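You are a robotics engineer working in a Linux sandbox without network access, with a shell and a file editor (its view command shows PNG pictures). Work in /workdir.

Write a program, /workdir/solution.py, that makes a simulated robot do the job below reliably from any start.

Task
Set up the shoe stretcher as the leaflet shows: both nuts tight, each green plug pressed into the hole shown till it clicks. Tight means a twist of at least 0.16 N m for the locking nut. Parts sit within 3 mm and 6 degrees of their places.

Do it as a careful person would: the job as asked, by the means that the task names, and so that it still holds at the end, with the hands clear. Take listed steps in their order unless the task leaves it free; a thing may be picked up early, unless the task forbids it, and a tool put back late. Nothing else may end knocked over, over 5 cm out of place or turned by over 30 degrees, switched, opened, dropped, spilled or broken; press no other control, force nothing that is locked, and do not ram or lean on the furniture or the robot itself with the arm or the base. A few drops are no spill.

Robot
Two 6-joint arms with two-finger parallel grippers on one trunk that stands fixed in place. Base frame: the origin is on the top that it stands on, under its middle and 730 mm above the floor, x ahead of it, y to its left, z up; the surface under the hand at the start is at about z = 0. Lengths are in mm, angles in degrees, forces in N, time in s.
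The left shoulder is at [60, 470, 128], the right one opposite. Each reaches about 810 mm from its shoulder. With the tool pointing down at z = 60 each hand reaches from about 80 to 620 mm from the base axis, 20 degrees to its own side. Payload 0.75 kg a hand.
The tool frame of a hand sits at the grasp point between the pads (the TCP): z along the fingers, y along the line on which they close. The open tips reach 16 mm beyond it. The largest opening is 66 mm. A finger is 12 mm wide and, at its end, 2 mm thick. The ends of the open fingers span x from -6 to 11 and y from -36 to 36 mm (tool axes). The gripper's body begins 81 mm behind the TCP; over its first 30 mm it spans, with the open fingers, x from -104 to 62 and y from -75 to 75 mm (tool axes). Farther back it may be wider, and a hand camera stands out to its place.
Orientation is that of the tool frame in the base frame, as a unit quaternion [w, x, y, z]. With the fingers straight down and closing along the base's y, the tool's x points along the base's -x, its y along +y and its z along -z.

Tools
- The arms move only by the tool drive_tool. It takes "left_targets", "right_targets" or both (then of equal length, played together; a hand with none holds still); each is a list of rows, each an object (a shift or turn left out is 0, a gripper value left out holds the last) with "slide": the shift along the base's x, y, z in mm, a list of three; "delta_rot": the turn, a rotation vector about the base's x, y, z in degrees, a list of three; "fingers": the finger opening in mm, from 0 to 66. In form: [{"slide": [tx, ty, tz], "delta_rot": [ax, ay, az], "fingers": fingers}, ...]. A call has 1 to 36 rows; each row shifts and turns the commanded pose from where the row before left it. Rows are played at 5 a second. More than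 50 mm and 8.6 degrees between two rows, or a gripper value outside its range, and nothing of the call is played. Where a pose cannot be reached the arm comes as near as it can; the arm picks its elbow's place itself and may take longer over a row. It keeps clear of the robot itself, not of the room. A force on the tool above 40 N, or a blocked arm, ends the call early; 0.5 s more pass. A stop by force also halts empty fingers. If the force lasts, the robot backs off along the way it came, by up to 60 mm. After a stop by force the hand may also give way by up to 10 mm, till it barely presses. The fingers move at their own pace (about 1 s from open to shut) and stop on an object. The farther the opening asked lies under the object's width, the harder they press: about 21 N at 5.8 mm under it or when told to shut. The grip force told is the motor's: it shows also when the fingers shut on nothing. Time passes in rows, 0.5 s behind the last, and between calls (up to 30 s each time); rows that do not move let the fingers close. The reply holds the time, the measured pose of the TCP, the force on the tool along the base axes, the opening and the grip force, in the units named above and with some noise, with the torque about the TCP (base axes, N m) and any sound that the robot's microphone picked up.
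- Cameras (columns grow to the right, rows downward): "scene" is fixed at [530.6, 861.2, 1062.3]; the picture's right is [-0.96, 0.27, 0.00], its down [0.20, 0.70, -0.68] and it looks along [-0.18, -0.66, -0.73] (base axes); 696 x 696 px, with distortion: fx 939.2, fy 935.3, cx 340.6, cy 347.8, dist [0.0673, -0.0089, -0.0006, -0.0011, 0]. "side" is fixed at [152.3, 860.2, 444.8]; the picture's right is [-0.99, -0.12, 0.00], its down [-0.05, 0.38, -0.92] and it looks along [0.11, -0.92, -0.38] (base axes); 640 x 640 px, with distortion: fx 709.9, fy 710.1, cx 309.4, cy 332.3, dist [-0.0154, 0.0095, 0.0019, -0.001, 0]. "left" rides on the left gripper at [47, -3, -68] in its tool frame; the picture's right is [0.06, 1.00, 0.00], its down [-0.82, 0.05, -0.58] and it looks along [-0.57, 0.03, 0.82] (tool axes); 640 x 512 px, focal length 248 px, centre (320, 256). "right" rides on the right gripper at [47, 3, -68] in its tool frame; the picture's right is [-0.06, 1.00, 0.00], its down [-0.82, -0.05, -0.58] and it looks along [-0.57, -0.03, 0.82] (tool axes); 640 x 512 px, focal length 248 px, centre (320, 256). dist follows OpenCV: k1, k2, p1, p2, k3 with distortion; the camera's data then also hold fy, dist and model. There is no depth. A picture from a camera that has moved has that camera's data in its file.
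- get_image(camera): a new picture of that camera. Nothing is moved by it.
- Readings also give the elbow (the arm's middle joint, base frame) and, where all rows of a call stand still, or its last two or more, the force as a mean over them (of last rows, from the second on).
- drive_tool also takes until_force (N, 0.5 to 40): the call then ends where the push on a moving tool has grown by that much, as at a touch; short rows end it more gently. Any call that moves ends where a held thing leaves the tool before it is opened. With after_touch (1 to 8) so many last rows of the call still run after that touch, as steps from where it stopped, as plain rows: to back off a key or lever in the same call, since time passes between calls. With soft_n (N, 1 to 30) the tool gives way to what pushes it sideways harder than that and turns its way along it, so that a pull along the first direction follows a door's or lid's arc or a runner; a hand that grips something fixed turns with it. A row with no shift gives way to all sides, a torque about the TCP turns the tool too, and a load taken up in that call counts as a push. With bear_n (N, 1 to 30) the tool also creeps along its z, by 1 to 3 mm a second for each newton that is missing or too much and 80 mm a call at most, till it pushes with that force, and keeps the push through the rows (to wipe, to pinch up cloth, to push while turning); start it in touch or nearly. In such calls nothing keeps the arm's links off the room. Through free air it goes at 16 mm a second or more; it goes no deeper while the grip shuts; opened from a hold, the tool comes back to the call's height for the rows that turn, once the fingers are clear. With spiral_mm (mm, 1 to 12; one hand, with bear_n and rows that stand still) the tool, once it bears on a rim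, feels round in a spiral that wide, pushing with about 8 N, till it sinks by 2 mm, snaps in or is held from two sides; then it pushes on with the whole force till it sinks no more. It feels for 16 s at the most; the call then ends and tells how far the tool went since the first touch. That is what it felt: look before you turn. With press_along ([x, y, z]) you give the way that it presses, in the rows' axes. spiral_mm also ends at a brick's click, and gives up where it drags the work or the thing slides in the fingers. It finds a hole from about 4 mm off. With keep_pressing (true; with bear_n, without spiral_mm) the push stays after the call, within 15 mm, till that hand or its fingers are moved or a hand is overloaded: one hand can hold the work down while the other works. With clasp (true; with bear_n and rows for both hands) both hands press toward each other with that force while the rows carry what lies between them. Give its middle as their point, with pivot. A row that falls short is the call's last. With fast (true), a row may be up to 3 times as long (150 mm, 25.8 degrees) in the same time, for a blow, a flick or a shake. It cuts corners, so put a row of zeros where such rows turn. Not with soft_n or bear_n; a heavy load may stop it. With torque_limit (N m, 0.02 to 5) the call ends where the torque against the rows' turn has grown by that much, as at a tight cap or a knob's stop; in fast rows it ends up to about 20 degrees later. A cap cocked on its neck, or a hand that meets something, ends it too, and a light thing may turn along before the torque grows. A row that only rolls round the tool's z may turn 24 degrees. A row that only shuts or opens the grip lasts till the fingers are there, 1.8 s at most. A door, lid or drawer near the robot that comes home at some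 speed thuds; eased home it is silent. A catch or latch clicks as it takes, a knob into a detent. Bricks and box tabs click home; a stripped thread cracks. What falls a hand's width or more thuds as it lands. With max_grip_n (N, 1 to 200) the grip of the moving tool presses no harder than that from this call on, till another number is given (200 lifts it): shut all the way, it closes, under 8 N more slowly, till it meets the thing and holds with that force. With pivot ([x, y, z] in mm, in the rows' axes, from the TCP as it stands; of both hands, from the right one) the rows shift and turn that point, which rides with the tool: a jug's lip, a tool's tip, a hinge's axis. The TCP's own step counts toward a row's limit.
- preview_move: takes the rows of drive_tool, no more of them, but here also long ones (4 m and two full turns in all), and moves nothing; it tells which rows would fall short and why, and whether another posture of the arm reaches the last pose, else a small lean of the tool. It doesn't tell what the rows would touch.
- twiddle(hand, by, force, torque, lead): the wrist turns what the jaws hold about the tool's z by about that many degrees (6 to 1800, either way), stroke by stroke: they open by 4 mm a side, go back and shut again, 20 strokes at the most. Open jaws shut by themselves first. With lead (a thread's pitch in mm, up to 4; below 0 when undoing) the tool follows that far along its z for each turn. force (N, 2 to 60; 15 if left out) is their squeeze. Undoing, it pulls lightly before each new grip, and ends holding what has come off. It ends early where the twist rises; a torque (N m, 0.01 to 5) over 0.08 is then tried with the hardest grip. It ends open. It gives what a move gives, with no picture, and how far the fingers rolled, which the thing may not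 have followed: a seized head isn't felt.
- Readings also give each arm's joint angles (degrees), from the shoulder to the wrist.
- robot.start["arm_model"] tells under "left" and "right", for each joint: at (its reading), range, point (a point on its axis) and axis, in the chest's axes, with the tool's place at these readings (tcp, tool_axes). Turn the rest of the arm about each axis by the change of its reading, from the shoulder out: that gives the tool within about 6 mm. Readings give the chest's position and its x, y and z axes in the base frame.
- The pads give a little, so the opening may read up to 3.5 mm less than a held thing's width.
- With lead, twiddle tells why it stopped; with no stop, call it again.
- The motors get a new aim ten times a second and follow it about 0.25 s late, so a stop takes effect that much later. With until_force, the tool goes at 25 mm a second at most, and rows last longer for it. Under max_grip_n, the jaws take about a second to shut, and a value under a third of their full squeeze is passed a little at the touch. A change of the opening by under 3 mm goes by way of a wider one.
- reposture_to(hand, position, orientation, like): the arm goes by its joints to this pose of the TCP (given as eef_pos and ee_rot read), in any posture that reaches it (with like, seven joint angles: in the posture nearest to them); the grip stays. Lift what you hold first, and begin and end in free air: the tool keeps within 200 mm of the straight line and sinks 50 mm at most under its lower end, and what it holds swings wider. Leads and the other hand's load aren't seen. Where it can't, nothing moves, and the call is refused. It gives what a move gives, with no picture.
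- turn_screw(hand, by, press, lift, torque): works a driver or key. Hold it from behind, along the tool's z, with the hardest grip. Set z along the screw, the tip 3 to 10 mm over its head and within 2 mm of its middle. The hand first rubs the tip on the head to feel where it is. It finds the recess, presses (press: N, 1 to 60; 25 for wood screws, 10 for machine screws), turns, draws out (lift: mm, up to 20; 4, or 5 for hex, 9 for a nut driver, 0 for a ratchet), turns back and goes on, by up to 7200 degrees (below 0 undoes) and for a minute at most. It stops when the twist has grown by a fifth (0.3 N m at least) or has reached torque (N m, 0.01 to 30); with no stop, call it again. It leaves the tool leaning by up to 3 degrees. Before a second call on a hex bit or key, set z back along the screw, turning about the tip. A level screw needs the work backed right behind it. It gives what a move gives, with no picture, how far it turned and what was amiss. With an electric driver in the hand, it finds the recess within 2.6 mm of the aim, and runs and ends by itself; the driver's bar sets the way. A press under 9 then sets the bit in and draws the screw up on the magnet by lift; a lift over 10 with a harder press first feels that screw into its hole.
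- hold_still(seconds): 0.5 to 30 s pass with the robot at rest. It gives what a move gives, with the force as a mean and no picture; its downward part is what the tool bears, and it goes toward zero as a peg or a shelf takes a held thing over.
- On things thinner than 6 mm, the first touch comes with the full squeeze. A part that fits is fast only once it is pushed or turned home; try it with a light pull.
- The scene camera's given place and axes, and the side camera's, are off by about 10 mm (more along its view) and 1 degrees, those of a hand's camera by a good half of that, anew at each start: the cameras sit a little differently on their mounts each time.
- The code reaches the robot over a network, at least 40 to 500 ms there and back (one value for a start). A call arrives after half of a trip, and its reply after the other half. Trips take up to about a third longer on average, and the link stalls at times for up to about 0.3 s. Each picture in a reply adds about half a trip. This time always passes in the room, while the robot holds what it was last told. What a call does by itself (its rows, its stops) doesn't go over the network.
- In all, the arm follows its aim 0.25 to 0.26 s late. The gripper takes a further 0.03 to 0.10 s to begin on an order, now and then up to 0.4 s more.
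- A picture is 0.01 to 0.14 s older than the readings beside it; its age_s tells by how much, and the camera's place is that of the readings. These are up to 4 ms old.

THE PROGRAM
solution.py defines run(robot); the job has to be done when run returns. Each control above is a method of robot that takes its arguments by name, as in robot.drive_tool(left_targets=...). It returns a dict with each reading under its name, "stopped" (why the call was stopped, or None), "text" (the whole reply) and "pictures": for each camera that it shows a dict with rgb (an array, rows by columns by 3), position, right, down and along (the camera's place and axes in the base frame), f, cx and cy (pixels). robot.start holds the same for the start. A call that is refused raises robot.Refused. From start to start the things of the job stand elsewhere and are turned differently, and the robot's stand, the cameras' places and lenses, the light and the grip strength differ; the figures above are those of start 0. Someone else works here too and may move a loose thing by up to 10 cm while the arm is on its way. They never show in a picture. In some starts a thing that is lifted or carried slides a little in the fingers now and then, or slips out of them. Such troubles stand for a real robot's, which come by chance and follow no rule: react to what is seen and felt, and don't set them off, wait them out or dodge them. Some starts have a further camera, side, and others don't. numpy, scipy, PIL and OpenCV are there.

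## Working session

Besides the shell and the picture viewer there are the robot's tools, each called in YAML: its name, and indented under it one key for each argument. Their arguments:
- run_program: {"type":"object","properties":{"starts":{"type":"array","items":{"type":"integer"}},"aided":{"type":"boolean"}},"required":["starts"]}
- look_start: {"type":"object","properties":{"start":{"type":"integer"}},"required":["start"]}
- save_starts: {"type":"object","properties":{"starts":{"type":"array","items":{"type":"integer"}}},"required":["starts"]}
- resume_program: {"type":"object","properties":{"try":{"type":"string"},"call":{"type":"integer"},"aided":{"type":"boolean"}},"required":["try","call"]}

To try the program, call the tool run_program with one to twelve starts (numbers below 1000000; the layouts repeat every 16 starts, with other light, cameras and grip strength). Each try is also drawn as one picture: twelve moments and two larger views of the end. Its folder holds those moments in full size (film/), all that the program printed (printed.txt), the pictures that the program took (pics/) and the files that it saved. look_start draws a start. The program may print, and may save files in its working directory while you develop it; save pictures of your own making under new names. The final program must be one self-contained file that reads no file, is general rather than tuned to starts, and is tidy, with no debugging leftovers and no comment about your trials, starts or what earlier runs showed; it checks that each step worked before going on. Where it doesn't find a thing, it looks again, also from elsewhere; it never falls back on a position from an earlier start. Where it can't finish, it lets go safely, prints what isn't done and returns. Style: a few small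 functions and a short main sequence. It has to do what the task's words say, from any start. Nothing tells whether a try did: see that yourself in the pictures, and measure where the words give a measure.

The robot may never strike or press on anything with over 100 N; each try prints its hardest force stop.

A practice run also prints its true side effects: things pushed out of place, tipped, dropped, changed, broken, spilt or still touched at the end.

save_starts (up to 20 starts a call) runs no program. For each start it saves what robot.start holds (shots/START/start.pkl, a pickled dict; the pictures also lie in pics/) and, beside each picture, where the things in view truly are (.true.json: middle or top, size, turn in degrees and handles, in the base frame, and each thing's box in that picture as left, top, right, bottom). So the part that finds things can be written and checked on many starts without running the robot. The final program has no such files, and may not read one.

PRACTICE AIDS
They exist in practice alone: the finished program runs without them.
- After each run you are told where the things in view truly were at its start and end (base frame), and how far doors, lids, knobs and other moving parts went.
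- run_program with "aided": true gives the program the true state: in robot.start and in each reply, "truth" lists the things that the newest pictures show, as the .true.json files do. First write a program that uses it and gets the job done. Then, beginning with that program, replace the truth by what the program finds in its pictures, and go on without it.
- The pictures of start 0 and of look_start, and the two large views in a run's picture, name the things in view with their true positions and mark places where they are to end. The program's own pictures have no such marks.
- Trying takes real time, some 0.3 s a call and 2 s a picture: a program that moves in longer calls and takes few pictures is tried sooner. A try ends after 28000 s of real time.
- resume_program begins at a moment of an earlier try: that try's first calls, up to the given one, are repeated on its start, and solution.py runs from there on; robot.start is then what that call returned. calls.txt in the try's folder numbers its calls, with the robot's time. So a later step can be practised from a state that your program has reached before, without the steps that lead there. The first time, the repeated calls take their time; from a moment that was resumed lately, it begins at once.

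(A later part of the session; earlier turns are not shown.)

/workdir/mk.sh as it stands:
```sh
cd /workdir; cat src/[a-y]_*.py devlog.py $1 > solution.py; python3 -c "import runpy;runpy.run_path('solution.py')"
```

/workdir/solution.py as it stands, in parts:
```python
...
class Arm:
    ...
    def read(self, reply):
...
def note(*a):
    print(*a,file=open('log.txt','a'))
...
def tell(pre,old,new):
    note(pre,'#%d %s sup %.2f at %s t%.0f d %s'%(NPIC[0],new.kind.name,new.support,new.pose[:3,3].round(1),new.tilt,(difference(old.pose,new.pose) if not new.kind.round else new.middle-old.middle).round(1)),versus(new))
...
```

```bash
cd /workdir && cat exp.py && sh mk.sh exp.py && python3 -c "import ast;ast.parse(open('solution.py').read())" && df -h . | tail -1 && ls STOP 2>/dev/null; cat sm.sh
```

```text
CAP=3000
/dev/vda        252G  6.1G   76G   8% /
#!/bin/sh
# short summary of a run's log
grep -v "final\|lower \|look#\|spun\|stroke \|steady\|CHECK\| sup \|^    at \|shut \|down \|plug at" $1/log.txt | cut -c1-${2:-150}
```

run_program:
  starts: [143,144,145,146,147,148,149,150,151,152,153,154]
  aided: true

```text
start 143: the program ran to its end; ended at 1600 s after 1073 calls; force stops 0; side effects: none; picture: runs/040_start143/film.png
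truly, at the start (base frame, mm): long pale toe block middle [380.0, 183.0, 38.0], turned -90.0 degrees; short pale toe block middle [390.0, 262.0, 38.0], turned -90.0 degrees; pale heel block middle [412.0, 350.0, 32.0], turned -90.0 degrees; long dark toe block middle [380.0, -193.0, 38.0], turned -90.0 degrees; short dark toe block middle [175.0, -336.0, 33.0], turned -157.0 degrees; dark heel block middle [412.0, -360.0, 32.0], turned -90.0 degrees; bunion plug middle [181.0, 225.0, 11.0], turned 21.0 degrees; bunion plug middle [451.0, 456.0, 11.0], turned -121.0 degrees; locking nut middle [245.0, 165.0, 20.0], turned -103.0 degrees; bunion plug middle [184.0, -27.0, 11.0], turned 100.0 degrees; bunion plug middle [272.0, -234.0, 23.0], turned 0.0 degrees; locking nut middle [454.0, -446.0, 8.0], turned 66.0 degrees; shoe stretcher bed middle [350.0, -5.0, 53.0], turned -90.0 degrees; cream work board middle [350.0, -5.0, 12.0], turned -90.0 degrees; shoe stretcher leaflet middle [633.0, -13.0, 133.0], turned -91.0 degrees
truly, at the end (base frame, mm): long pale toe block middle [290.0, 39.0, 66.0], turned -90.0 degrees; short pale toe block middle [300.0, 94.0, 66.0], turned -90.0 degrees; pale heel block middle [447.0, 66.0, 60.0], turned -90.0 degrees; long dark toe block middle [290.0, -49.0, 66.0], turned -91.0 degrees; short dark toe block middle [300.0, -104.0, 66.0], turned -90.0 degrees; dark heel block middle [447.0, -77.0, 60.0], turned -90.0 degrees; bunion plug middle [275.0, 91.0, 73.0], turned -175.0 degrees; bunion plug middle [317.0, 41.0, 84.0], turned 11.0 degrees; locking nut middle [445.0, 67.0, 88.0], turned -143.0 degrees; bunion plug middle [275.0, -52.0, 76.0], turned 131.0 degrees; bunion plug middle [317.0, -102.0, 82.0], turned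 15.0 degrees; locking nut middle [445.0, -77.0, 88.0], turned -23.0 degrees
The shoe stretcher is set up.

start 144: the program ran to its end; ended at 1389 s after 994 calls; force stops 0; side effects: none; picture: runs/040_start144/film.png
truly, at the start (base frame, mm): long pale toe block middle [380.0, 133.0, 38.0], turned -90.0 degrees; short pale toe block middle [390.0, 212.0, 38.0], turned -90.0 degrees; pale heel block middle [412.0, 300.0, 32.0], turned -90.0 degrees; long dark toe block middle [139.0, -234.0, 33.0], turned -82.0 degrees; short dark toe block middle [390.0, -322.0, 38.0], turned -90.0 degrees; dark heel block middle [412.0, -410.0, 32.0], turned -90.0 degrees; bunion plug middle [482.0, 210.0, 23.0], turned 95.0 degrees; bunion plug middle [165.0, 186.0, 11.0], turned 116.0 degrees; locking nut middle [180.0, 142.0, 8.0], turned -101.0 degrees; bunion plug middle [491.0, -334.0, 23.0], turned 74.0 degrees; bunion plug middle [415.0, -243.0, 23.0], turned 70.0 degrees; locking nut middle [516.0, -414.0, 14.0], turned 66.0 degrees; shoe stretcher bed middle [350.0, -55.0, 53.0], turned -90.0 degrees; cream work board middle [350.0, -55.0, 12.0], turned -90.0 degrees; shoe stretcher leaflet middle [628.0, -26.0, 133.0], turned -92.0 degrees
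truly, at the end (base frame, mm): long pale toe block middle [291.0, -10.0, 66.0], turned -90.0 degrees; short pale toe block middle [300.0, 45.0, 66.0], turned -90.0 degrees; pale heel block middle [447.0, 17.0, 60.0], turned -90.0 degrees; long dark toe block middle [291.0, -98.0, 66.0], turned -90.0 degrees; short dark toe block middle [301.0, -154.0, 66.0], turned -90.0 degrees; dark heel block middle [447.0, -127.0, 60.0], turned -90.0 degrees; bunion plug middle [275.0, 42.0, 73.0], turned 109.0 degrees; bunion plug middle [318.0, -7.0, 84.0], turned 176.0 degrees; locking nut middle [445.0, 18.0, 88.0], turned 33.0 degrees; bunion plug middle [318.0, -151.0, 82.0], turned 88.0 degrees; bunion plug middle [276.0, -101.0, 76.0], turned 70.0 degrees; locking nut middle [445.0, -126.0, 88.0], turned -146.0 degrees
The shoe stretcher is set up.

start 145: the program ran to its end; ended at 2093 s after 1287 calls; force stops 0; side effects: none; picture: runs/040_start145/film.png
truly, at the start (base frame, mm): long pale toe block middle [380.0, 133.0, 38.0], turned -90.0 degrees; short pale toe block middle [390.0, 212.0, 38.0], turned -90.0 degrees; pale heel block middle [412.0, 300.0, 32.0], turned -90.0 degrees; long dark toe block middle [380.0, -243.0, 38.0], turned -90.0 degrees; short dark toe block middle [406.0, -321.0, 38.0], turned 88.0 degrees; dark heel block middle [412.0, -410.0, 32.0], turned -90.0 degrees; bunion plug middle [496.0, 262.0, 23.0], turned -49.0 degrees; bunion plug middle [524.0, 147.0, 12.0], turned -30.0 degrees; locking nut middle [259.0, 131.0, 20.0], turned 84.0 degrees; bunion plug middle [272.0, -235.0, 23.0], turned -123.0 degrees; bunion plug middle [130.0, -284.0, 10.0], turned -90.0 degrees; locking nut middle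 [279.0, -445.0, 20.0], turned -78.0 degrees; shoe stretcher bed middle [350.0, -55.0, 53.0], turned -90.0 degrees; cream work board middle [350.0, -55.0, 12.0], turned -90.0 degrees; shoe stretcher leaflet middle [630.0, -55.0, 133.0], turned -90.0 degrees
truly, at the end (base frame, mm): long pale toe block middle [290.0, -11.0, 66.0], turned -90.0 degrees; short pale toe block middle [301.0, 44.0, 66.0], turned -90.0 degrees; pale heel block middle [447.0, 17.0, 60.0], turned -89.0 degrees; long dark toe block middle [290.0, -99.0, 66.0], turned -90.0 degrees; short dark toe block middle [300.0, -154.0, 66.0], turned -90.0 degrees; dark heel block middle [447.0, -127.0, 60.0], turned -90.0 degrees; bunion plug middle [276.0, 42.0, 73.0], turned -33.0 degrees; bunion plug middle [317.0, -8.0, 84.0], turned -111.0 degrees; locking nut middle [445.0, 17.0, 88.0], turned -83.0 degrees; bunion plug middle [275.0, -102.0, 76.0], turned -168.0 degrees; bunion plug middle [317.0, -151.0, 82.0], turned 156.0 degrees; locking nut middle [445.0, -127.0, 88.0], turned -142.0 degrees
Trying again: the plug is not where it was
The shoe stretcher is set up.

start 146: the program ran to its end; ended at 1384 s after 1009 calls; force stops 0; side effects: none; picture: runs/040_start146/film.png
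truly, at the start (base frame, mm): long pale toe block middle [380.0, 183.0, 38.0], turned -90.0 degrees; short pale toe block middle [390.0, 262.0, 38.0], turned -90.0 degrees; pale heel block middle [412.0, 350.0, 32.0], turned -90.0 degrees; long dark toe block middle [380.0, -193.0, 38.0], turned -90.0 degrees; short dark toe block middle [390.0, -272.0, 38.0], turned -90.0 degrees; dark heel block middle [412.0, -360.0, 32.0], turned -90.0 degrees; bunion plug middle [148.0, 259.0, 11.0], turned 152.0 degrees; bunion plug middle [154.0, 77.0, 11.0], turned 34.0 degrees; locking nut middle [208.0, 224.0, 20.0], turned 4.0 degrees; bunion plug middle [238.0, -347.0, 23.0], turned 122.0 degrees; bunion plug middle [293.0, -350.0, 23.0], turned 70.0 degrees; locking nut middle [142.0, -192.0, 8.0], turned -130.0 degrees; shoe stretcher bed middle [350.0, -5.0, 53.0], turned -90.0 degrees; cream work board middle [350.0, -5.0, 12.0], turned -90.0 degrees; shoe stretcher leaflet middle [620.0, 90.0, 133.0], turned -90.0 degrees
truly, at the end (base frame, mm): long pale toe block middle [290.0, 39.0, 66.0], turned -90.0 degrees; short pale toe block middle [300.0, 94.0, 66.0], turned -90.0 degrees; pale heel block middle [447.0, 67.0, 60.0], turned -90.0 degrees; long dark toe block middle [290.0, -49.0, 66.0], turned -90.0 degrees; short dark toe block middle [300.0, -104.0, 66.0], turned -90.0 degrees; dark heel block middle [447.0, -77.0, 60.0], turned -90.0 degrees; bunion plug middle [275.0, 91.0, 73.0], turned -133.0 degrees; bunion plug middle [317.0, 41.0, 84.0], turned 123.0 degrees; locking nut middle [445.0, 67.0, 88.0], turned -25.0 degrees; bunion plug middle [275.0, -51.0, 76.0], turned 76.0 degrees; bunion plug middle [317.0, -102.0, 82.0], turned 55.0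 degrees; locking nut middle [445.0, -77.0, 88.0], turned 162.0 degrees
The shoe stretcher is set up.

start 147: the program ran to its end; ended at 1361 s after 1029 calls; force stops 0; side effects: none; picture: runs/040_start147/film.png
truly, at the start (base frame, mm): long pale toe block middle [381.0, 134.0, 38.0], turned -90.0 degrees; short pale toe block middle [153.0, 129.0, 33.0], turned -88.0 degrees; pale heel block middle [412.0, 301.0, 32.0], turned -90.0 degrees; long dark toe block middle [424.0, -247.0, 38.0], turned -114.0 degrees; short dark toe block middle [160.0, -310.0, 26.0], turned 176.0 degrees; dark heel block middle [414.0, -406.0, 32.0], turned -90.0 degrees; bunion plug middle [257.0, 155.0, 23.0], turned -118.0 degrees; bunion plug middle [503.0, 290.0, 23.0], turned 88.0 degrees; locking nut middle [310.0, 301.0, 20.0], turned -90.0 degrees; bunion plug middle [460.0, -542.0, 10.0], turned 11.0 degrees; bunion plug middle [376.0, -316.0, 23.0], turned -167.0 degrees; locking nut middle [297.0, -382.0, 20.0], turned -147.0 degrees; shoe stretcher bed middle [351.0, -54.0, 53.0], turned -90.0 degrees; cream work board middle [351.0, -54.0, 12.0], turned -90.0 degrees; shoe stretcher leaflet middle [619.0, -44.0, 133.0], turned -90.0 degrees
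truly, at the end (base frame, mm): long pale toe block middle [291.0, -10.0, 66.0], turned -90.0 degrees; short pale toe block middle [301.0, 46.0, 66.0], turned -90.0 degrees; pale heel block middle [448.0, 19.0, 60.0], turned -90.0 degrees; long dark toe block middle [292.0, -97.0, 66.0], turned -90.0 degrees; short dark toe block middle [301.0, -153.0, 66.0], turned -90.0 degrees; dark heel block middle [448.0, -125.0, 60.0], turned -90.0 degrees; bunion plug middle [318.0, -7.0, 84.0], turned -72.0 degrees; bunion plug middle [276.0, 43.0, 73.0], turned 89.0 degrees; locking nut middle [446.0, 19.0, 88.0], turned 34.0 degrees; bunion plug middle [318.0, -150.0, 82.0], turned -128.0 degrees; bunion plug middle [277.0, -100.0, 76.0], turned -120.0 degrees; locking nut middle [446.0, -125.0, 88.0], turned -138.0 degrees
The shoe stretcher is set up.

start 148: the program ran to its end; ended at 1344 s after 966 calls; force stops 0; side effects: none; picture: runs/040_start148/film.png
truly, at the start (base frame, mm): long pale toe block middle [380.0, 83.0, 38.0], turned -90.0 degrees; short pale toe block middle [390.0, 162.0, 38.0], turned -90.0 degrees; pale heel block middle [412.0, 250.0, 32.0], turned -90.0 degrees; long dark toe block middle [445.0, -282.0, 38.0], turned -86.0 degrees; short dark toe block middle [141.0, -245.0, 26.0], turned -154.0 degrees; dark heel block middle [412.0, -460.0, 32.0], turned -90.0 degrees; bunion plug middle [204.0, 145.0, 23.0], turned -4.0 degrees; bunion plug middle [144.0, 15.0, 11.0], turned -150.0 degrees; locking nut middle [248.0, 88.0, 20.0], turned 142.0 degrees; bunion plug middle [329.0, -383.0, 23.0], turned -169.0 degrees; bunion plug middle [280.0, -318.0, 23.0], turned 3.0 degrees; locking nut middle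 [271.0, -452.0, 20.0], turned 28.0 degrees; shoe stretcher bed middle [350.0, -105.0, 53.0], turned -90.0 degrees; cream work board middle [350.0, -105.0, 12.0], turned -90.0 degrees; shoe stretcher leaflet middle [636.0, -76.0, 133.0], turned -90.0 degrees
truly, at the end (base frame, mm): long pale toe block middle [291.0, -60.0, 66.0], turned -90.0 degrees; short pale toe block middle [301.0, -5.0, 66.0], turned -90.0 degrees; pale heel block middle [448.0, -32.0, 60.0], turned -87.0 degrees; long dark toe block middle [291.0, -148.0, 66.0], turned -90.0 degrees; short dark toe block middle [301.0, -203.0, 66.0], turned -90.0 degrees; dark heel block middle [448.0, -176.0, 60.0], turned -90.0 degrees; bunion plug middle [276.0, -8.0, 73.0], turned 1.0 degrees; bunion plug middle [318.0, -57.0, 84.0], turned -164.0 degrees; locking nut middle [446.0, -32.0, 88.0], turned 106.0 degrees; bunion plug middle [318.0, -201.0, 82.0], turned -169.0 degrees; bunion plug middle [276.0, -151.0, 76.0], turned -58.0 degrees; locking nut middle [446.0, -176.0, 88.0], turned 42.0 degrees; shoe stretcher bed middle [351.0, -104.0, 53.0], turned -90.0 degrees
The shoe stretcher is set up.

start 149: the program ran to its end; ended at 1744 s after 1237 calls; force stops 0; side effects: none; picture: runs/040_start149/film.png
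truly, at the start (base frame, mm): long pale toe block middle [380.0, 133.0, 38.0], turned -90.0 degrees; short pale toe block middle [390.0, 212.0, 38.0], turned -90.0 degrees; pale heel block middle [412.0, 300.0, 32.0], turned -90.0 degrees; long dark toe block middle [380.0, -243.0, 38.0], turned -90.0 degrees; short dark toe block middle [390.0, -322.0, 38.0], turned -90.0 degrees; dark heel block middle [412.0, -410.0, 32.0], turned -90.0 degrees; bunion plug middle [156.0, 190.0, 11.0], turned -156.0 degrees; bunion plug middle [474.0, 348.0, 27.0], turned 129.0 degrees; locking nut middle [226.0, 136.0, 20.0], turned -28.0 degrees; bunion plug middle [429.0, -528.0, 11.0], turned -52.0 degrees; bunion plug middle [152.0, -214.0, 11.0], turned 166.0 degrees; locking nut middle [184.0, -335.0, 12.0], turned -142.0 degrees; shoe stretcher bed middle [350.0, -55.0, 53.0], turned -90.0 degrees; cream work board middle [350.0, -55.0, 12.0], turned -90.0 degrees; shoe stretcher leaflet middle [634.0, -46.0, 133.0], turned -92.0 degrees
truly, at the end (base frame, mm): long pale toe block middle [290.0, -10.0, 66.0], turned -90.0 degrees; short pale toe block middle [301.0, 45.0, 66.0], turned -89.0 degrees; pale heel block middle [448.0, 17.0, 60.0], turned -90.0 degrees; long dark toe block middle [291.0, -98.0, 66.0], turned -90.0 degrees; short dark toe block middle [300.0, -154.0, 66.0], turned -90.0 degrees; dark heel block middle [448.0, -126.0, 60.0], turned -90.0 degrees; bunion plug middle [276.0, 42.0, 73.0], turned -112.0 degrees; bunion plug middle [317.0, -7.0, 84.0], turned 109.0 degrees; locking nut middle [445.0, 18.0, 88.0], turned 94.0 degrees; bunion plug middle [317.0, -151.0, 82.0], turned 139.0 degrees; bunion plug middle [276.0, -101.0, 76.0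], turned 136.0 degrees; locking nut middle [445.0, -126.0, 88.0], turned 35.0 degrees
Trying again: the short dark toe block is not where it was
Trying again: the plug is not where it was
The shoe stretcher is set up.

start 150: the program ran to its end; ended at 1488 s after 985 calls; force stops 0; side effects: none; picture: runs/040_start150/film.png
truly, at the start (base frame, mm): long pale toe block middle [380.0, 183.0, 38.0], turned -90.0 degrees; short pale toe block middle [390.0, 262.0, 38.0], turned -90.0 degrees; pale heel block middle [412.0, 350.0, 32.0], turned -90.0 degrees; long dark toe block middle [380.0, -193.0, 38.0], turned -90.0 degrees; short dark toe block middle [455.0, -277.0, 38.0], turned 97.0 degrees; dark heel block middle [412.0, -360.0, 32.0], turned -90.0 degrees; bunion plug middle [178.0, 32.0, 11.0], turned 83.0 degrees; bunion plug middle [164.0, 239.0, 11.0], turned 101.0 degrees; locking nut middle [163.0, 191.0, 8.0], turned 140.0 degrees; bunion plug middle [446.0, -442.0, 11.0], turned -114.0 degrees; bunion plug middle [240.0, -246.0, 26.0], turned 170.0 degrees; locking nut middle [488.0, -382.0, 20.0], turned -71.0 degrees; shoe stretcher bed middle [350.0, -5.0, 53.0], turned -90.0 degrees; cream work board middle [350.0, -5.0, 12.0], turned -90.0 degrees; shoe stretcher leaflet middle [633.0, -2.0, 133.0], turned -91.0 degrees
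truly, at the end (base frame, mm): long pale toe block middle [291.0, 38.0, 66.0], turned -90.0 degrees; short pale toe block middle [301.0, 94.0, 66.0], turned -90.0 degrees; pale heel block middle [448.0, 66.0, 60.0], turned -93.0 degrees; long dark toe block middle [290.0, -50.0, 66.0], turned -90.0 degrees; short dark toe block middle [300.0, -105.0, 66.0], turned -90.0 degrees; dark heel block middle [446.0, -78.0, 60.0], turned -90.0 degrees; bunion plug middle [318.0, 41.0, 84.0], turned 97.0 degrees; bunion plug middle [276.0, 92.0, 73.0], turned 117.0 degrees; locking nut middle [445.0, 66.0, 88.0], turned 94.0 degrees; bunion plug middle [317.0, -102.0, 82.0], turned 171.0 degrees; bunion plug middle [275.0, -52.0, 76.0], turned 95.0 degrees; locking nut middle [445.0, -78.0, 88.0], turned -86.0 degrees
The shoe stretcher is set up.

start 151: the program ran to its end; ended at 1393 s after 964 calls; force stops 0; side effects: none; picture: runs/040_start151/film.png
truly, at the start (base frame, mm): long pale toe block middle [380.0, 133.0, 38.0], turned -90.0 degrees; short pale toe block middle [490.0, 209.0, 38.0], turned -112.0 degrees; pale heel block middle [412.0, 300.0, 32.0], turned -90.0 degrees; long dark toe block middle [380.0, -243.0, 38.0], turned -90.0 degrees; short dark toe block middle [390.0, -322.0, 38.0], turned -90.0 degrees; dark heel block middle [412.0, -410.0, 32.0], turned -90.0 degrees; bunion plug middle [152.0, 143.0, 11.0], turned -172.0 degrees; bunion plug middle [157.0, 91.0, 11.0], turned 8.0 degrees; locking nut middle [183.0, 187.0, 10.0], turned 100.0 degrees; bunion plug middle [159.0, -146.0, 11.0], turned 52.0 degrees; bunion plug middle [152.0, -230.0, 11.0], turned -59.0 degrees; locking nut middle [149.0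, -345.0, 8.0], turned 155.0 degrees; shoe stretcher bed middle [350.0, -55.0, 53.0], turned -90.0 degrees; cream work board middle [350.0, -55.0, 12.0], turned -90.0 degrees; shoe stretcher leaflet middle [630.0, -55.0, 133.0], turned -90.0 degrees
truly, at the end (base frame, mm): long pale toe block middle [291.0, -10.0, 66.0], turned -90.0 degrees; short pale toe block middle [301.0, 45.0, 66.0], turned -90.0 degrees; pale heel block middle [447.0, 17.0, 60.0], turned -90.0 degrees; long dark toe block middle [290.0, -99.0, 66.0], turned -90.0 degrees; short dark toe block middle [301.0, -154.0, 66.0], turned -90.0 degrees; dark heel block middle [447.0, -126.0, 60.0], turned -90.0 degrees; bunion plug middle [275.0, 42.0, 73.0], turned -143.0 degrees; bunion plug middle [318.0, -7.0, 84.0], turned -38.0 degrees; locking nut middle [445.0, 18.0, 88.0], turned -143.0 degrees; bunion plug middle [275.0, -101.0, 76.0], turned -36.0 degrees; bunion plug middle [318.0, -151.0, 82.0], turned -88.0 degrees; locking nut middle [445.0, -126.0, 88.0], turned -24.0 degrees
The shoe stretcher is set up.

start 152: the program ran to its end; ended at 1292 s after 999 calls; force stops 0; side effects: none; picture: runs/040_start152/film.png
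truly, at the start (base frame, mm): long pale toe block middle [380.0, 133.0, 38.0], turned -90.0 degrees; short pale toe block middle [146.0, 40.0, 26.0], turned -9.0 degrees; pale heel block middle [412.0, 300.0, 32.0], turned -90.0 degrees; long dark toe block middle [380.0, -243.0, 38.0], turned -90.0 degrees; short dark toe block middle [390.0, -322.0, 38.0], turned -90.0 degrees; dark heel block middle [412.0, -410.0, 32.0], turned -90.0 degrees; bunion plug middle [155.0, -47.0, 11.0], turned 82.0 degrees; bunion plug middle [494.0, 318.0, 23.0], turned 136.0 degrees; locking nut middle [481.0, 245.0, 20.0], turned -44.0 degrees; bunion plug middle [161.0, -172.0, 11.0], turned -145.0 degrees; bunion plug middle [293.0, -501.0, 11.0], turned -76.0 degrees; locking nut middle [234.0, -246.0, 20.0], turned -52.0 degrees; shoe stretcher bed middle [350.0, -55.0, 53.0], turned -90.0 degrees; cream work board middle [350.0, -55.0, 12.0], turned -90.0 degrees; shoe stretcher leaflet middle [638.0, -29.0, 133.0], turned -91.0 degrees
truly, at the end (base frame, mm): long pale toe block middle [288.0, -9.0, 66.0], turned -90.0 degrees; short pale toe block middle [299.0, 46.0, 66.0], turned -89.0 degrees; pale heel block middle [446.0, 19.0, 60.0], turned -91.0 degrees; long dark toe block middle [289.0, -97.0, 66.0], turned -90.0 degrees; short dark toe block middle [299.0, -153.0, 66.0], turned -90.0 degrees; dark heel block middle [446.0, -125.0, 60.0], turned -90.0 degrees; bunion plug middle [315.0, -7.0, 84.0], turned -8.0 degrees; bunion plug middle [274.0, 43.0, 73.0], turned 120.0 degrees; locking nut middle [444.0, 19.0, 88.0], turned 155.0 degrees; bunion plug middle [274.0, -100.0, 76.0], turned -145.0 degrees; bunion plug middle [316.0, -150.0, 82.0], turned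 29.0 degrees; locking nut middle [444.0, -125.0, 88.0], turned -79.0 degrees
The shoe stretcher is set up.

start 153: the program ran to its end; ended at 1486 s after 1141 calls; force stops 0; side effects: none; picture: runs/040_start153/film.png
truly, at the start (base frame, mm): long pale toe block middle [399.0, 194.0, 38.0], turned 94.0 degrees; short pale toe block middle [390.0, 262.0, 38.0], turned -90.0 degrees; pale heel block middle [412.0, 350.0, 32.0], turned -90.0 degrees; long dark toe block middle [380.0, -193.0, 38.0], turned -90.0 degrees; short dark toe block middle [390.0, -272.0, 38.0], turned -90.0 degrees; dark heel block middle [412.0, -360.0, 32.0], turned -90.0 degrees; bunion plug middle [164.0, 231.0, 11.0], turned 177.0 degrees; bunion plug middle [471.0, 367.0, 23.0], turned 142.0 degrees; locking nut middle [310.0, 350.0, 20.0], turned -90.0 degrees; bunion plug middle [174.0, -52.0, 11.0], turned 172.0 degrees; bunion plug middle [295.0, -505.0, 10.0], turned 28.0 degrees; locking nut middle [258.0, -382.0, 20.0], turned 17.0 degrees; shoe stretcher bed middle [350.0, -5.0, 53.0], turned -90.0 degrees; cream work board middle [350.0, -5.0, 12.0], turned -90.0 degrees; shoe stretcher leaflet middle [617.0, -25.0, 133.0], turned -90.0 degrees
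truly, at the end (base frame, mm): long pale toe block middle [291.0, 39.0, 66.0], turned -90.0 degrees; short pale toe block middle [301.0, 94.0, 66.0], turned -90.0 degrees; pale heel block middle [448.0, 66.0, 60.0], turned -90.0 degrees; long dark toe block middle [291.0, -49.0, 66.0], turned -91.0 degrees; short dark toe block middle [301.0, -104.0, 66.0], turned -90.0 degrees; dark heel block middle [447.0, -78.0, 60.0], turned -90.0 degrees; bunion plug middle [318.0, 41.0, 84.0], turned -107.0 degrees; bunion plug middle [276.0, 92.0, 73.0], turned -169.0 degrees; locking nut middle [446.0, 67.0, 88.0], turned -145.0 degrees; bunion plug middle [276.0, -51.0, 76.0], turned -173.0 degrees; bunion plug middle [318.0, -102.0, 82.0], turned 92.0 degrees; locking nut middle [445.0, -77.0, 88.0], turned 153.0 degrees
Trying again: the short dark toe block is not where it was
The shoe stretcher is set up.

start 154: the program ran to its end; ended at 1869 s after 1082 calls; force stops 0; side effects: none; picture: runs/040_start154/film.png
truly, at the start (base frame, mm): long pale toe block middle [380.0, 133.0, 38.0], turned -90.0 degrees; short pale toe block middle [390.0, 212.0, 38.0], turned -90.0 degrees; pale heel block middle [412.0, 300.0, 32.0], turned -90.0 degrees; long dark toe block middle [244.0, -235.0, 38.0], turned 83.0 degrees; short dark toe block middle [390.0, -322.0, 38.0], turned -90.0 degrees; dark heel block middle [412.0, -410.0, 32.0], turned -90.0 degrees; bunion plug middle [153.0, 189.0, 11.0], turned -23.0 degrees; bunion plug middle [163.0, -39.0, 11.0], turned 92.0 degrees; locking nut middle [310.0, 300.0, 20.0], turned -90.0 degrees; bunion plug middle [169.0, -75.0, 11.0], turned -158.0 degrees; bunion plug middle [279.0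, -418.0, 23.0], turned -115.0 degrees; locking nut middle [489.0, -269.0, 20.0], turned 56.0 degrees; shoe stretcher bed middle [350.0, -55.0, 53.0], turned -90.0 degrees; cream work board middle [350.0, -55.0, 12.0], turned -90.0 degrees; shoe stretcher leaflet middle [630.0, -55.0, 133.0], turned -90.0 degrees
truly, at the end (base frame, mm): long pale toe block middle [289.0, -9.0, 66.0], turned -90.0 degrees; short pale toe block middle [300.0, 46.0, 66.0], turned -90.0 degrees; pale heel block middle [446.0, 18.0, 60.0], turned -90.0 degrees; long dark toe block middle [290.0, -97.0, 66.0], turned -90.0 degrees; short dark toe block middle [299.0, -153.0, 66.0], turned -90.0 degrees; dark heel block middle [447.0, -125.0, 60.0], turned -90.0 degrees; bunion plug middle [275.0, 43.0, 73.0], turned 22.0 degrees; bunion plug middle [316.0, -7.0, 84.0], turned 31.0 degrees; locking nut middle [445.0, 19.0, 88.0], turned -60.0 degrees; bunion plug middle [275.0, -100.0, 76.0], turned 145.0 degrees; bunion plug middle [316.0, -150.0, 82.0], turned -99.0 degrees; locking nut middle [445.0, -125.0, 88.0], turned -20.0 degrees
Trying again: the short pale toe block is not where it was
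The shoe stretcher is set up.
```

```bash
cd /workdir && cat fin.sh && sh fin.sh; cat src/a_geom.py src/d_kin.py; grep -v "#D$" src/e_arm.py
```

```text
cd /workdir; cat src/[a-y]_*.py | grep -v '#D$' > solution.py; python3 lint.py solution.py
unused globals ['run']
unused attrs []
unused methods []
strain long 30
1670 lines; over 120: 0 max 120
"""Set up the shoe stretcher: heel blocks, locking nuts, toe blocks and plugs, in the leaflet's order.

The hand cameras find the bed and the parts by fitting their shapes to the edges in the pictures. Every picture of the
bed also corrects the arm's readings, so all the work is done in the bed's frame. Each part is picked up, looked at in
the hand, lowered into its place by sight and feel, made fast, and looked at again. The main sequence is at the end.
"""
import contextlib
import copy
import functools
import itertools

import cv2
import numpy as np
from scipy.spatial import ConvexHull
from scipy.spatial.transform import Rotation

cv2.setNumThreads(1)
X, Y, Z = np.eye(3)


# ---------------------------------------------------------------- poses (4 x 4 matrices; mm and degrees)

def unit(v):
    return v / np.maximum(np.linalg.norm(v, axis=-1, keepdims=True), 1e-9)


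def pose(rotation=np.eye(3), place=(0, 0, 0)):
    T = np.eye(4)
    T[:3, :3], T[:3, 3] = rotation, place
    return T


def shift(x=0.0, y=0.0, z=0.0):
    return pose(place=(x, y, z))


def turn(axis, angle):
    return pose(cv2.Rodrigues(np.radians(angle) * np.asarray(axis, float))[0])


def inv(T):
    return pose(T[:3, :3].T, -T[:3, :3].T @ T[:3, 3])


def apply(T, points):
    """Points carried by a pose, or by each of a stack of poses."""
    place = T[:, None, :3, 3] if T.ndim > 2 else T[:3, 3]
    return np.asarray(points, float) @ np.swapaxes(T[..., :3, :3], -1, -2) + place


def from_twist(twist):
    return shift(*twist[:3]) @ turn(twist[3:], 1)


def twist_of(T):
    return np.r_[T[:3, 3], Rotation.from_matrix(T[:3, :3]).as_rotvec(degrees=True)]


def difference(A, B):
    """Shift and turn, along the base's axes, that take pose A to pose B."""
    return twist_of(pose(B[:3, :3] @ A[:3, :3].T, B[:3, 3] - A[:3, 3]))


def moved(T, twist):
    """Pose T shifted, and turned about its own origin, along the base's axes."""
    return pose(turn(twist[3:], 1)[:3, :3] @ T[:3, :3], T[:3, 3] + twist[:3])


def angle_between(a, b):
    return np.degrees(np.arccos(np.clip(unit(a) @ unit(b), -1, 1)))


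def swing(a, b):
    """The shortest turn that takes direction a to direction b."""
    axis = np.cross(a, b)
    if np.linalg.norm(axis) < 1e-6:
        axis = np.cross(a, X if abs(unit(a)[0]) < 0.9 else Y)
    return turn(unit(axis), angle_between(a, b))


def heading(v):
    return np.degrees(np.arctan2(v[1], v[0]))




# ---------------------------------------------------------------- the arms' joints

UPPER_ARM, FOREARM, HAND = np.array([59.55, 0, 300]), 300.0, 199.7
LOWEST, HIGHEST = np.array([[-174, -101, 16, -174, -103, -174], [174, 68, 175, 174, 124, 174]], float)


class Chain:
    """The six joints of one arm: waist, shoulder, elbow, forearm roll, wrist pitch and wrist roll."""

    def __init__(self, side):
        self.side, self.shoulder = side, np.array([60, 470.0 * side, 128])
        self.axes = np.array([-side * Z, Y, Y, -side * Z, Y, -side * Z])
        self.links = np.array([self.shoulder, (0, 0, 0), UPPER_ARM, FOREARM * Z, (0, 0, 0), (0, 0, 0)])

    def tool(self, angles):
        steps = [shift(*link) @ turn(axis, angle) for link, axis, angle in zip(self.links, self.axes, angles)]
        return functools.reduce(np.matmul, steps) @ shift(z=HAND)

    def angles(self, tool, least_bend=0):
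        """The joint angles that come nearest to a pose, or to a stack of poses, with the elbow up."""
        x, y, z = np.moveaxis(tool[..., :3, 3] - HAND * tool[..., :3, 2] - self.shoulder, -1, 0)
        upper, crook = np.linalg.norm(UPPER_ARM), np.arctan2(UPPER_ARM[0], UPPER_ARM[2])
        stretch = (x * x + y * y + z * z - upper ** 2 - FOREARM ** 2) / (2 * upper * FOREARM)
        bend = np.arccos(np.clip(stretch, -1, np.cos(np.radians(least_bend))))
        waist, elbow = np.arctan2(y, x), bend + crook
        fold = np.arctan2(FOREARM * np.sin(bend), upper + FOREARM * np.cos(bend))
        shoulder = np.arctan2(np.hypot(x, y), z) - crook - fold
        forearm = Rotation.from_euler("ZY", np.stack([waist, shoulder + elbow], -1)).as_matrix()
        wrist = np.swapaxes(forearm, -1, -2) @ tool[..., :3, :3]
        roll, spin = np.arctan2(wrist[..., 1, 2], wrist[..., 0, 2]), np.arctan2(wrist[..., 2, 1], -wrist[..., 2, 0])
        pitch = np.arccos(np.clip(wrist[..., 2, 2], -1, 1))
        return np.degrees(np.stack([waist, shoulder, elbow, roll, pitch, spin], -1)) * self.axes.sum(1)


# ---------------------------------------------------------------- one arm, steered in the bed's frame

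DOWN = turn(Y, 180)
FRICTION = np.array([0.1, 0.55, 0.27, 0.18, 0.17, 0.1])
PASSING = slice(20, 26)
RAIL = np.array([-582, 285])


class Trouble(Exception):
    """A step went wrong in a way that calls for a fresh look."""


def droop(angles):
    """How many degrees each joint sinks under the arm's weight."""
    upper, fore, hand = np.sin(np.radians(np.cumsum(angles[..., [1, 2, 4]], -1) + [11, 0, 0])).T
    none = np.zeros_like(hand)
    return np.stack([none, 1.05 * upper + 0.45 * fore, 0.45 * fore + 0.2 * hand, none, 0.15 * hand, none], -1)


def camera_pose(data):
    axes = np.array([data["right"], data["down"], data["along"]]).T
    return pose(Rotation.from_matrix(axes).as_matrix(), data["position"])


def white_balance(picture):
    """The gains that give the board its true colour or, if the board is burnt out, the steel plates on the bed."""
    def colours(xs, ys, z):
        pixels = picture.project([(x, side * y, z) for x in xs for y in ys for side in (1, -1)])
        return picture.sample(pixels[picture.clear(pixels)])

    board = colours(range(-145, 150, 10), range(150, 220, 10), 12)
    board = np.median(board[board[:, 2] >= np.median(board[:, 2])], 0)
    if board.max() < BURNT:
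        return CREAM / board
    return STEEL / np.median(colours(range(-10, 70, 4), (45, 55, 90, 100), 40), 0)


class Arm:
    """The readings are off by some degrees, so each picture of the bed refines `errors`: the place of the base (6),
    the joints' offsets (6), the tool's seat (6), the links' bending (2), and offsets that pass with the posture (6)."""

    def __init__(self, robot, name, side):
        self.robot, self.name, self.side, self.chain = robot, name, side, Chain(side)
        self.clicked, self.wanted, self.mishaps = False, np.eye(4), []
        self.read(robot.start)
        self.told_mount = inv(self.chain.tool(self.angles)) @ camera_pose(robot.start["pictures"][name])
        self.mount, self.gain, self.base = self.told_mount, np.ones(3), np.eye(4)
        self.errors, self.looked_from, self.held = np.zeros(26), self.angles, None
        self.covariance = spread_of(25, 25, 1, 0.1, 0.1, 3, *[2.5] * 6, 1, 1, 1, 0.4, 0.4, 0.4, 0.5, 0.5, *[0.15] * 6)
        self.rest()

    def read(self, reply):
        w, x, y, z = reply[self.name + "_ee_rot"]
        told = pose(Rotation.from_quat([x, y, z, w]).as_matrix(), reply[self.name + "_eef_pos"])
        self.angles, self.opening = self.chain.angles(told), reply[self.name + "_opening"]
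        self.force, self.twist = reply[self.name + "_force"][2], -told[:3, 2] @ reply[self.name + "_ft_torque"]
        self.squeeze = reply[self.name + "_grasp_force"]
        self.clicked |= "snap" in reply["text"]

    def offsets(self, angles, errors):
        return errors[6:12] + errors[PASSING] + droop(angles) * [0, errors[18], errors[19], 0, 0, 0]

    def tool_at(self, angles, errors):
        tool = self.chain.tool(angles + self.offsets(angles, errors))
        return self.base @ from_twist(errors[:6]) @ tool @ from_twist(errors[12:18])

    @property
    def tool(self):
        return self.tool_at(self.angles, self.errors)

    @property
    def roll(self):
        return -self.side * self.angles[5]

    @property
    def holding(self):
        return self.opening > 3

    def angles_for(self, tool):
        """The joint readings at which the tool has this pose, or this stack of poses."""
        base = self.base @ from_twist(self.errors[:6])
        true = self.chain.angles(inv(base) @ tool @ inv(from_twist(self.errors[12:18])), 12)
        return true - self.offsets(true, self.errors)

    def rail_room(self, angles):
        """How far the upper arm keeps from the rail on the side wall, at each row of joint readings."""
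        base = self.base @ from_twist(self.errors[:6])
        waist, shoulder = np.radians(angles + self.offsets(angles, self.errors)).T[:2]
        upper = np.c_[np.sin(shoulder) * np.cos(waist), -self.side * np.sin(shoulder) * np.sin(waist), np.cos(shoulder)]
        return unit((upper @ base[:3, :3].T)[:, :0:-1]) @ ((apply(base, self.chain.shoulder)[1:] - RAIL) * (1, -1)) - 38

    def picture(self):
        reply = self.robot.get_image(camera=self.name)
        data = reply["pictures"][self.name]
        self.clicked |= "snap" in reply["text"]
        self.angles = self.chain.angles(camera_pose(data) @ inv(self.told_mount))
        return self.mounted(Picture(data, self.gain))

    def mounted(self, picture):
        picture.camera = self.tool @ self.mount
        picture.fingers = picture.covered([apply(inv(self.mount), cloud) for cloud in finger_clouds(self.opening)], 3)
        return picture

    def find_mount(self, picture):
        """Measure from the fingers' edges where the camera sits on the hand. Returns whether they were found."""
        picture.fingers, best = np.zeros_like(picture.fingers), 0
        for offset in itertools.product((0, 8, -8), (0, 8, -8), (0, 13, -13)):
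            guess = self.told_mount @ shift(*offset)
            fit = Fit([Sight(picture, finger_edges(self.opening), np.eye(4), inv(guess))],
                      spread_of(8, 8, 8, 0.7, 0.7, 0.7), (30, 15, 8, 5, 3))
            if fit.support > best:
                best, self.mount = fit.support, guess @ inv(fit.correction)
        self.mounted(picture)
        return best > 0.8

    def locate(self, picture, landmarks, screens=()):
        """Refine the arm's errors and the picture's pose from the landmarks; `screens` may hide parts of them."""
        fade = np.ones(26)
        fade[PASSING] = np.exp(-np.linalg.norm(self.angles - self.looked_from) / 25)
        errors = self.errors * fade
        covariance = self.covariance * np.outer(fade, fade) + np.diag(0.15 ** 2 * (1 - fade ** 2))
        camera = self.tool_at(self.angles, errors) @ self.mount
        slopes = np.array([twist_of(inv(self.tool_at(self.angles, errors + step) @ self.mount) @ camera)
                           for step in np.eye(26) * 0.01]).T / 0.01
        expected = slopes @ covariance @ slopes.T + spread_of(0.3, 0.3, 0.3, 0.08, 0.08, 0.08)
        doubt = np.sqrt(np.trace(expected[:3, :3]) + 20 * np.trace(expected[3:, 3:]))
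        reaches = [reach for reach in (30, 18, 10, 6) if reach < 2 * doubt] + [4, 2.5]
        screens = [(piece, inv(camera) @ place) for piece, place in screens]
        fit = Fit([Sight(picture, landmarks, np.eye(4), inv(camera), screens)], expected, reaches)
        if fit.support > 0.5:
            gain = covariance @ slopes.T @ np.linalg.inv(expected)
            errors = errors + gain @ twist_of(fit.correction)
            remaining = np.linalg.inv(np.linalg.inv(expected) + fit.certainty)
            covariance = covariance - gain @ (expected - remaining) @ gain.T
            camera = camera @ inv(fit.correction)
        self.errors, self.covariance, self.looked_from, picture.camera = errors, covariance, self.angles, camera
        return fit

    def doubt(self, size=1.2):
        """Allow for the bed having been nudged by about so many mm."""
        self.covariance = self.covariance + spread_of(size, size, 0, 0, 0, size / 5, *[0] * 20)

    def find_bed(self, picture):
        """Take the bed's frame from the largest blue patch, and set the camera's colours right."""
        cells = np.stack(np.meshgrid(np.arange(0, 700, 5.0), np.arange(-500, 500, 5.0), [28.0]), -1)[:, :, 0]
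        pixels = picture.project(apply(self.base, cells))
        blue = np.where(picture.clear(pixels), traits(picture.sample(pixels)) @ BLUE, np.nan)
        blue = np.nan_to_num(blue - np.nanmean(blue))
        match = cv2.blur(blue, (56, 54)) - 0.5 * cv2.blur(blue, (60, 90))
        middle = cells[np.unravel_index(match.argmax(), match.shape)] * [1, 1, 0]
        guesses = []
        for yaw, x, y in itertools.product((0, -15, 15), (0, -25, 25), (0, -25, 25)):
            guess = copy.copy(self)
            guess.base = inv(shift(*middle) @ shift(x, y) @ turn(Z, yaw))
            guesses.append((guess.locate(copy.copy(picture), BED + BOARD).support, guess.base))
            if guesses[-1][0] > 0.8:
                break
        support, base = max(guesses, key=lambda guess: guess[0])
        if support < 0.6:
            return False
        self.base = base
        self.locate(picture, BED + BOARD)
        self.gain = white_balance(picture)
        return True

    def rest(self):
        """Have the motors hold the arm where it is. From then on `aim` is the very pose that the robot was told."""
        self.aim, self.lead = np.clip(self.angles - droop(self.angles), LOWEST, HIGHEST), np.zeros(6)
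        tool = self.chain.tool(self.aim)
        quaternion = np.roll(Rotation.from_matrix(tool[:3, :3]).as_quat(), 1)
        with contextlib.suppress(self.robot.Refused):
            self.read(self.robot.reposture_to(hand=self.name, position=list(tool[:3, 3]), orientation=list(quaternion),
                                              like=list(np.insert(self.aim, 2, 0))))

    def play(self, aims, fingers=None, **options):
        """Send the motors through these joint angles, one row each. Returns why the robot stopped, if it did."""
        for first in range(0, len(aims), 36):
            chunk = aims[first:first + 36]
            tools = [self.chain.tool(angles) for angles in [self.aim, *chunk]]
            rows = [dict(slide=list(step[:3]), delta_rot=list(step[3:])) for step in map(difference, tools, tools[1:])]
            if fingers is not None:
                rows[0]["fingers"] = float(np.clip(fingers, 0, 66))
            try:
                reply = self.robot.drive_tool(**{self.name + "_targets": rows}, **options)
            except self.robot.Refused as refusal:
                self.rest()
                raise Trouble(refusal)
            self.read(reply)
            self.aim = chunk[-1]
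            if reply["stopped"] or "out of reach" in reply["text"]:
                self.rest()
                return reply["stopped"] or "out of reach"

    def follow(self, path, pace=1.0, **options):
        """Go through these joint readings, easing in and out, and leading each joint by its friction."""
        start = self.angles
        path = np.clip(np.unwrap([start, *path], period=360, axis=0), LOWEST, HIGHEST)
        legs = [np.linspace(a, b, int(abs(b - a).max() / 5) + 2)[1:] for a, b in zip(path, path[1:])]
        path = np.vstack([path[0], *legs])
        tools = [self.chain.tool(angles) for angles in path]
        steps = np.array(list(map(difference, tools, tools[1:])))
        length = np.r_[0, np.cumsum(np.maximum(np.linalg.norm(steps[:, :3], axis=1) / 40,
                                               np.linalg.norm(steps[:, 3:], axis=1) / 6.5) + 1e-6)]
        count = int(length[-1] / pace + min(2, np.sqrt(3 * length[-1] / pace))) + 1
        speeds = np.minimum(np.minimum(np.arange(1, count + 1), np.arange(count, 0, -1)), 3)
        marks = np.cumsum(speeds) / speeds.sum() * length[-1]
        rows = np.array([np.interp(marks, length, joint) for joint in path.T]).T
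        bias = self.aim + droop(start) - start - self.lead
        aims, lead = [], self.lead
        for row, step in zip(rows, np.diff([start, *rows], axis=0)):
            lead = np.clip(lead + 12 * step, -FRICTION, FRICTION)
            aims.append(row - droop(row) + lead + bias * np.exp(-np.linalg.norm(row - start) / 25))
        stopped = self.play(aims + aims[-1:] * int(length[-1] > 0.5), **options)
        if not stopped:
            self.lead = lead
        return stopped

    def line(self, goal, pace=1.0, **options):
        """Move the tool straight to a pose."""
        start = self.tool
        step = difference(start, goal)
        count = int(max(np.linalg.norm(step[:3]) / 15, np.linalg.norm(step[3:]) / 5)) + 1
        tools = np.array([moved(start, step * k / count) for k in range(1, count + 1)])
        return self.follow(self.angles_for(tools), pace, **options)

    def swing_to(self, goal, **options):
        """Move by the joints to a pose."""
        return self.follow(np.linspace(self.angles, self.angles_for(goal), 4)[1:], **options)

    def settle(self, held, goal, tolerance=1.5):
        """Bring a pose that rides with the tool to a goal. Returns whether it got about there."""
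        for _ in range(3):
            if stopped := self.line(goal @ inv(held), 0.6):
                raise Trouble(stopped)
            error = difference(self.tool @ held, goal)
            if abs(error[2]) < tolerance and np.linalg.norm(error[:2]) < 3:
                break
        self.nudge(held, goal, 0.8, 2)
        return np.linalg.norm(difference(self.tool @ held, goal)) < 6

    def nudge(self, held, goal, tolerance, tries):
        """Bring a riding pose over the goal by the wrist alone, which moves the tool in finer steps than the arm."""
        def error_at(angles):
            return difference(self.tool_at(angles, self.errors) @ held, goal)[[0, 1, 5]]

        for _ in range(tries):
            error = error_at(self.angles)
            if np.linalg.norm(error[:2]) < tolerance and abs(error[2]) < 0.8:
                break
            slopes = np.array([error - error_at(self.angles + step) for step in np.eye(6)[3:]]).T
            self.follow([self.angles + np.r_[0, 0, 0, np.clip(np.linalg.solve(slopes, error), -2, 2)]])

    def lower(self, held, goal, height, force):
        """Sink by the shoulder until a riding pose is so high over the goal, or the tool bears with that force.
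        The wrist keeps it over the goal. Returns the height that it got to."""
        for _ in range(30):
            gap = (self.tool @ held - goal)[2, 3]
            if gap < height + 0.5 or self.force > force:
                break
            if self.force < 12:
                self.nudge(held, goal, 0.6, 3)
            if self.follow([self.angles + np.clip((gap - height) / 9, 0.15, 0.3) * np.eye(6)[1]]):
                break
        gap = (self.tool @ held - goal)[2, 3]
        if self.force > 10:
            self.rest()
        return gap

    def grip(self, opening, force=200):
        return self.play([self.aim] * 2, opening, max_grip_n=force)

    def spin(self, angle, step, bear=False):
        """Roll the tool about its own z, by so many degrees a row, and let it come to rest.
        If it is to bear down, the shoulder takes up its friction meanwhile, so that the tool cannot drift upward."""
        rows = int(np.ceil(abs(angle) / step))
        shares = np.minimum(np.arange(0 if bear else 1, rows + 2) / rows, 1)
        aims = self.aim - self.side * angle * shares[:, None] * np.eye(6)[5]
        aims[:-1, 1] += bear * FRICTION[1]
        if stopped := self.play(aims):
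            raise Trouble(stopped)

    def steady(self, held, goal):
        """Bring a riding pose to a goal for good: rolling to and fro shakes the joints free of their friction."""
        for _ in range(3):
            error = difference(self.tool @ held, goal)[:3]
            if np.linalg.norm(error / (2.2, 2.2, 3.2)) < 1 and not self.lead.any():
                break
            change = 0.6 * (self.angles_for(goal @ inv(held)) - self.angles) * [1, 1, 1, 1, 1, 0] - self.lead
            self.lead = np.zeros(6)
            self.play([self.aim + change - self.side * np.eye(6)[5] * roll for roll in 23 * np.r_[0:6, 6:-1:-1, 0]])
```

```bash
cd /workdir && cp solution.py tmp/final_v2.py && cp -r src src_bak16 && grep -c "#D\|note(\|tell(\|truth" solution.py; grep -n "open(\|pickle\|import " solution.py
```

```text
0
7:import contextlib
8:import copy
9:import functools
10:import itertools
12:import cv2
13:import numpy as np
14:from scipy.spatial import ConvexHull
15:from scipy.spatial.transform import Rotation
1612:def still_open(bench, goals):
1623:    while remaining := still_open(bench, goals):
1668:    remaining = [goal.kind.name for goal in still_open(bench, goals)]
```

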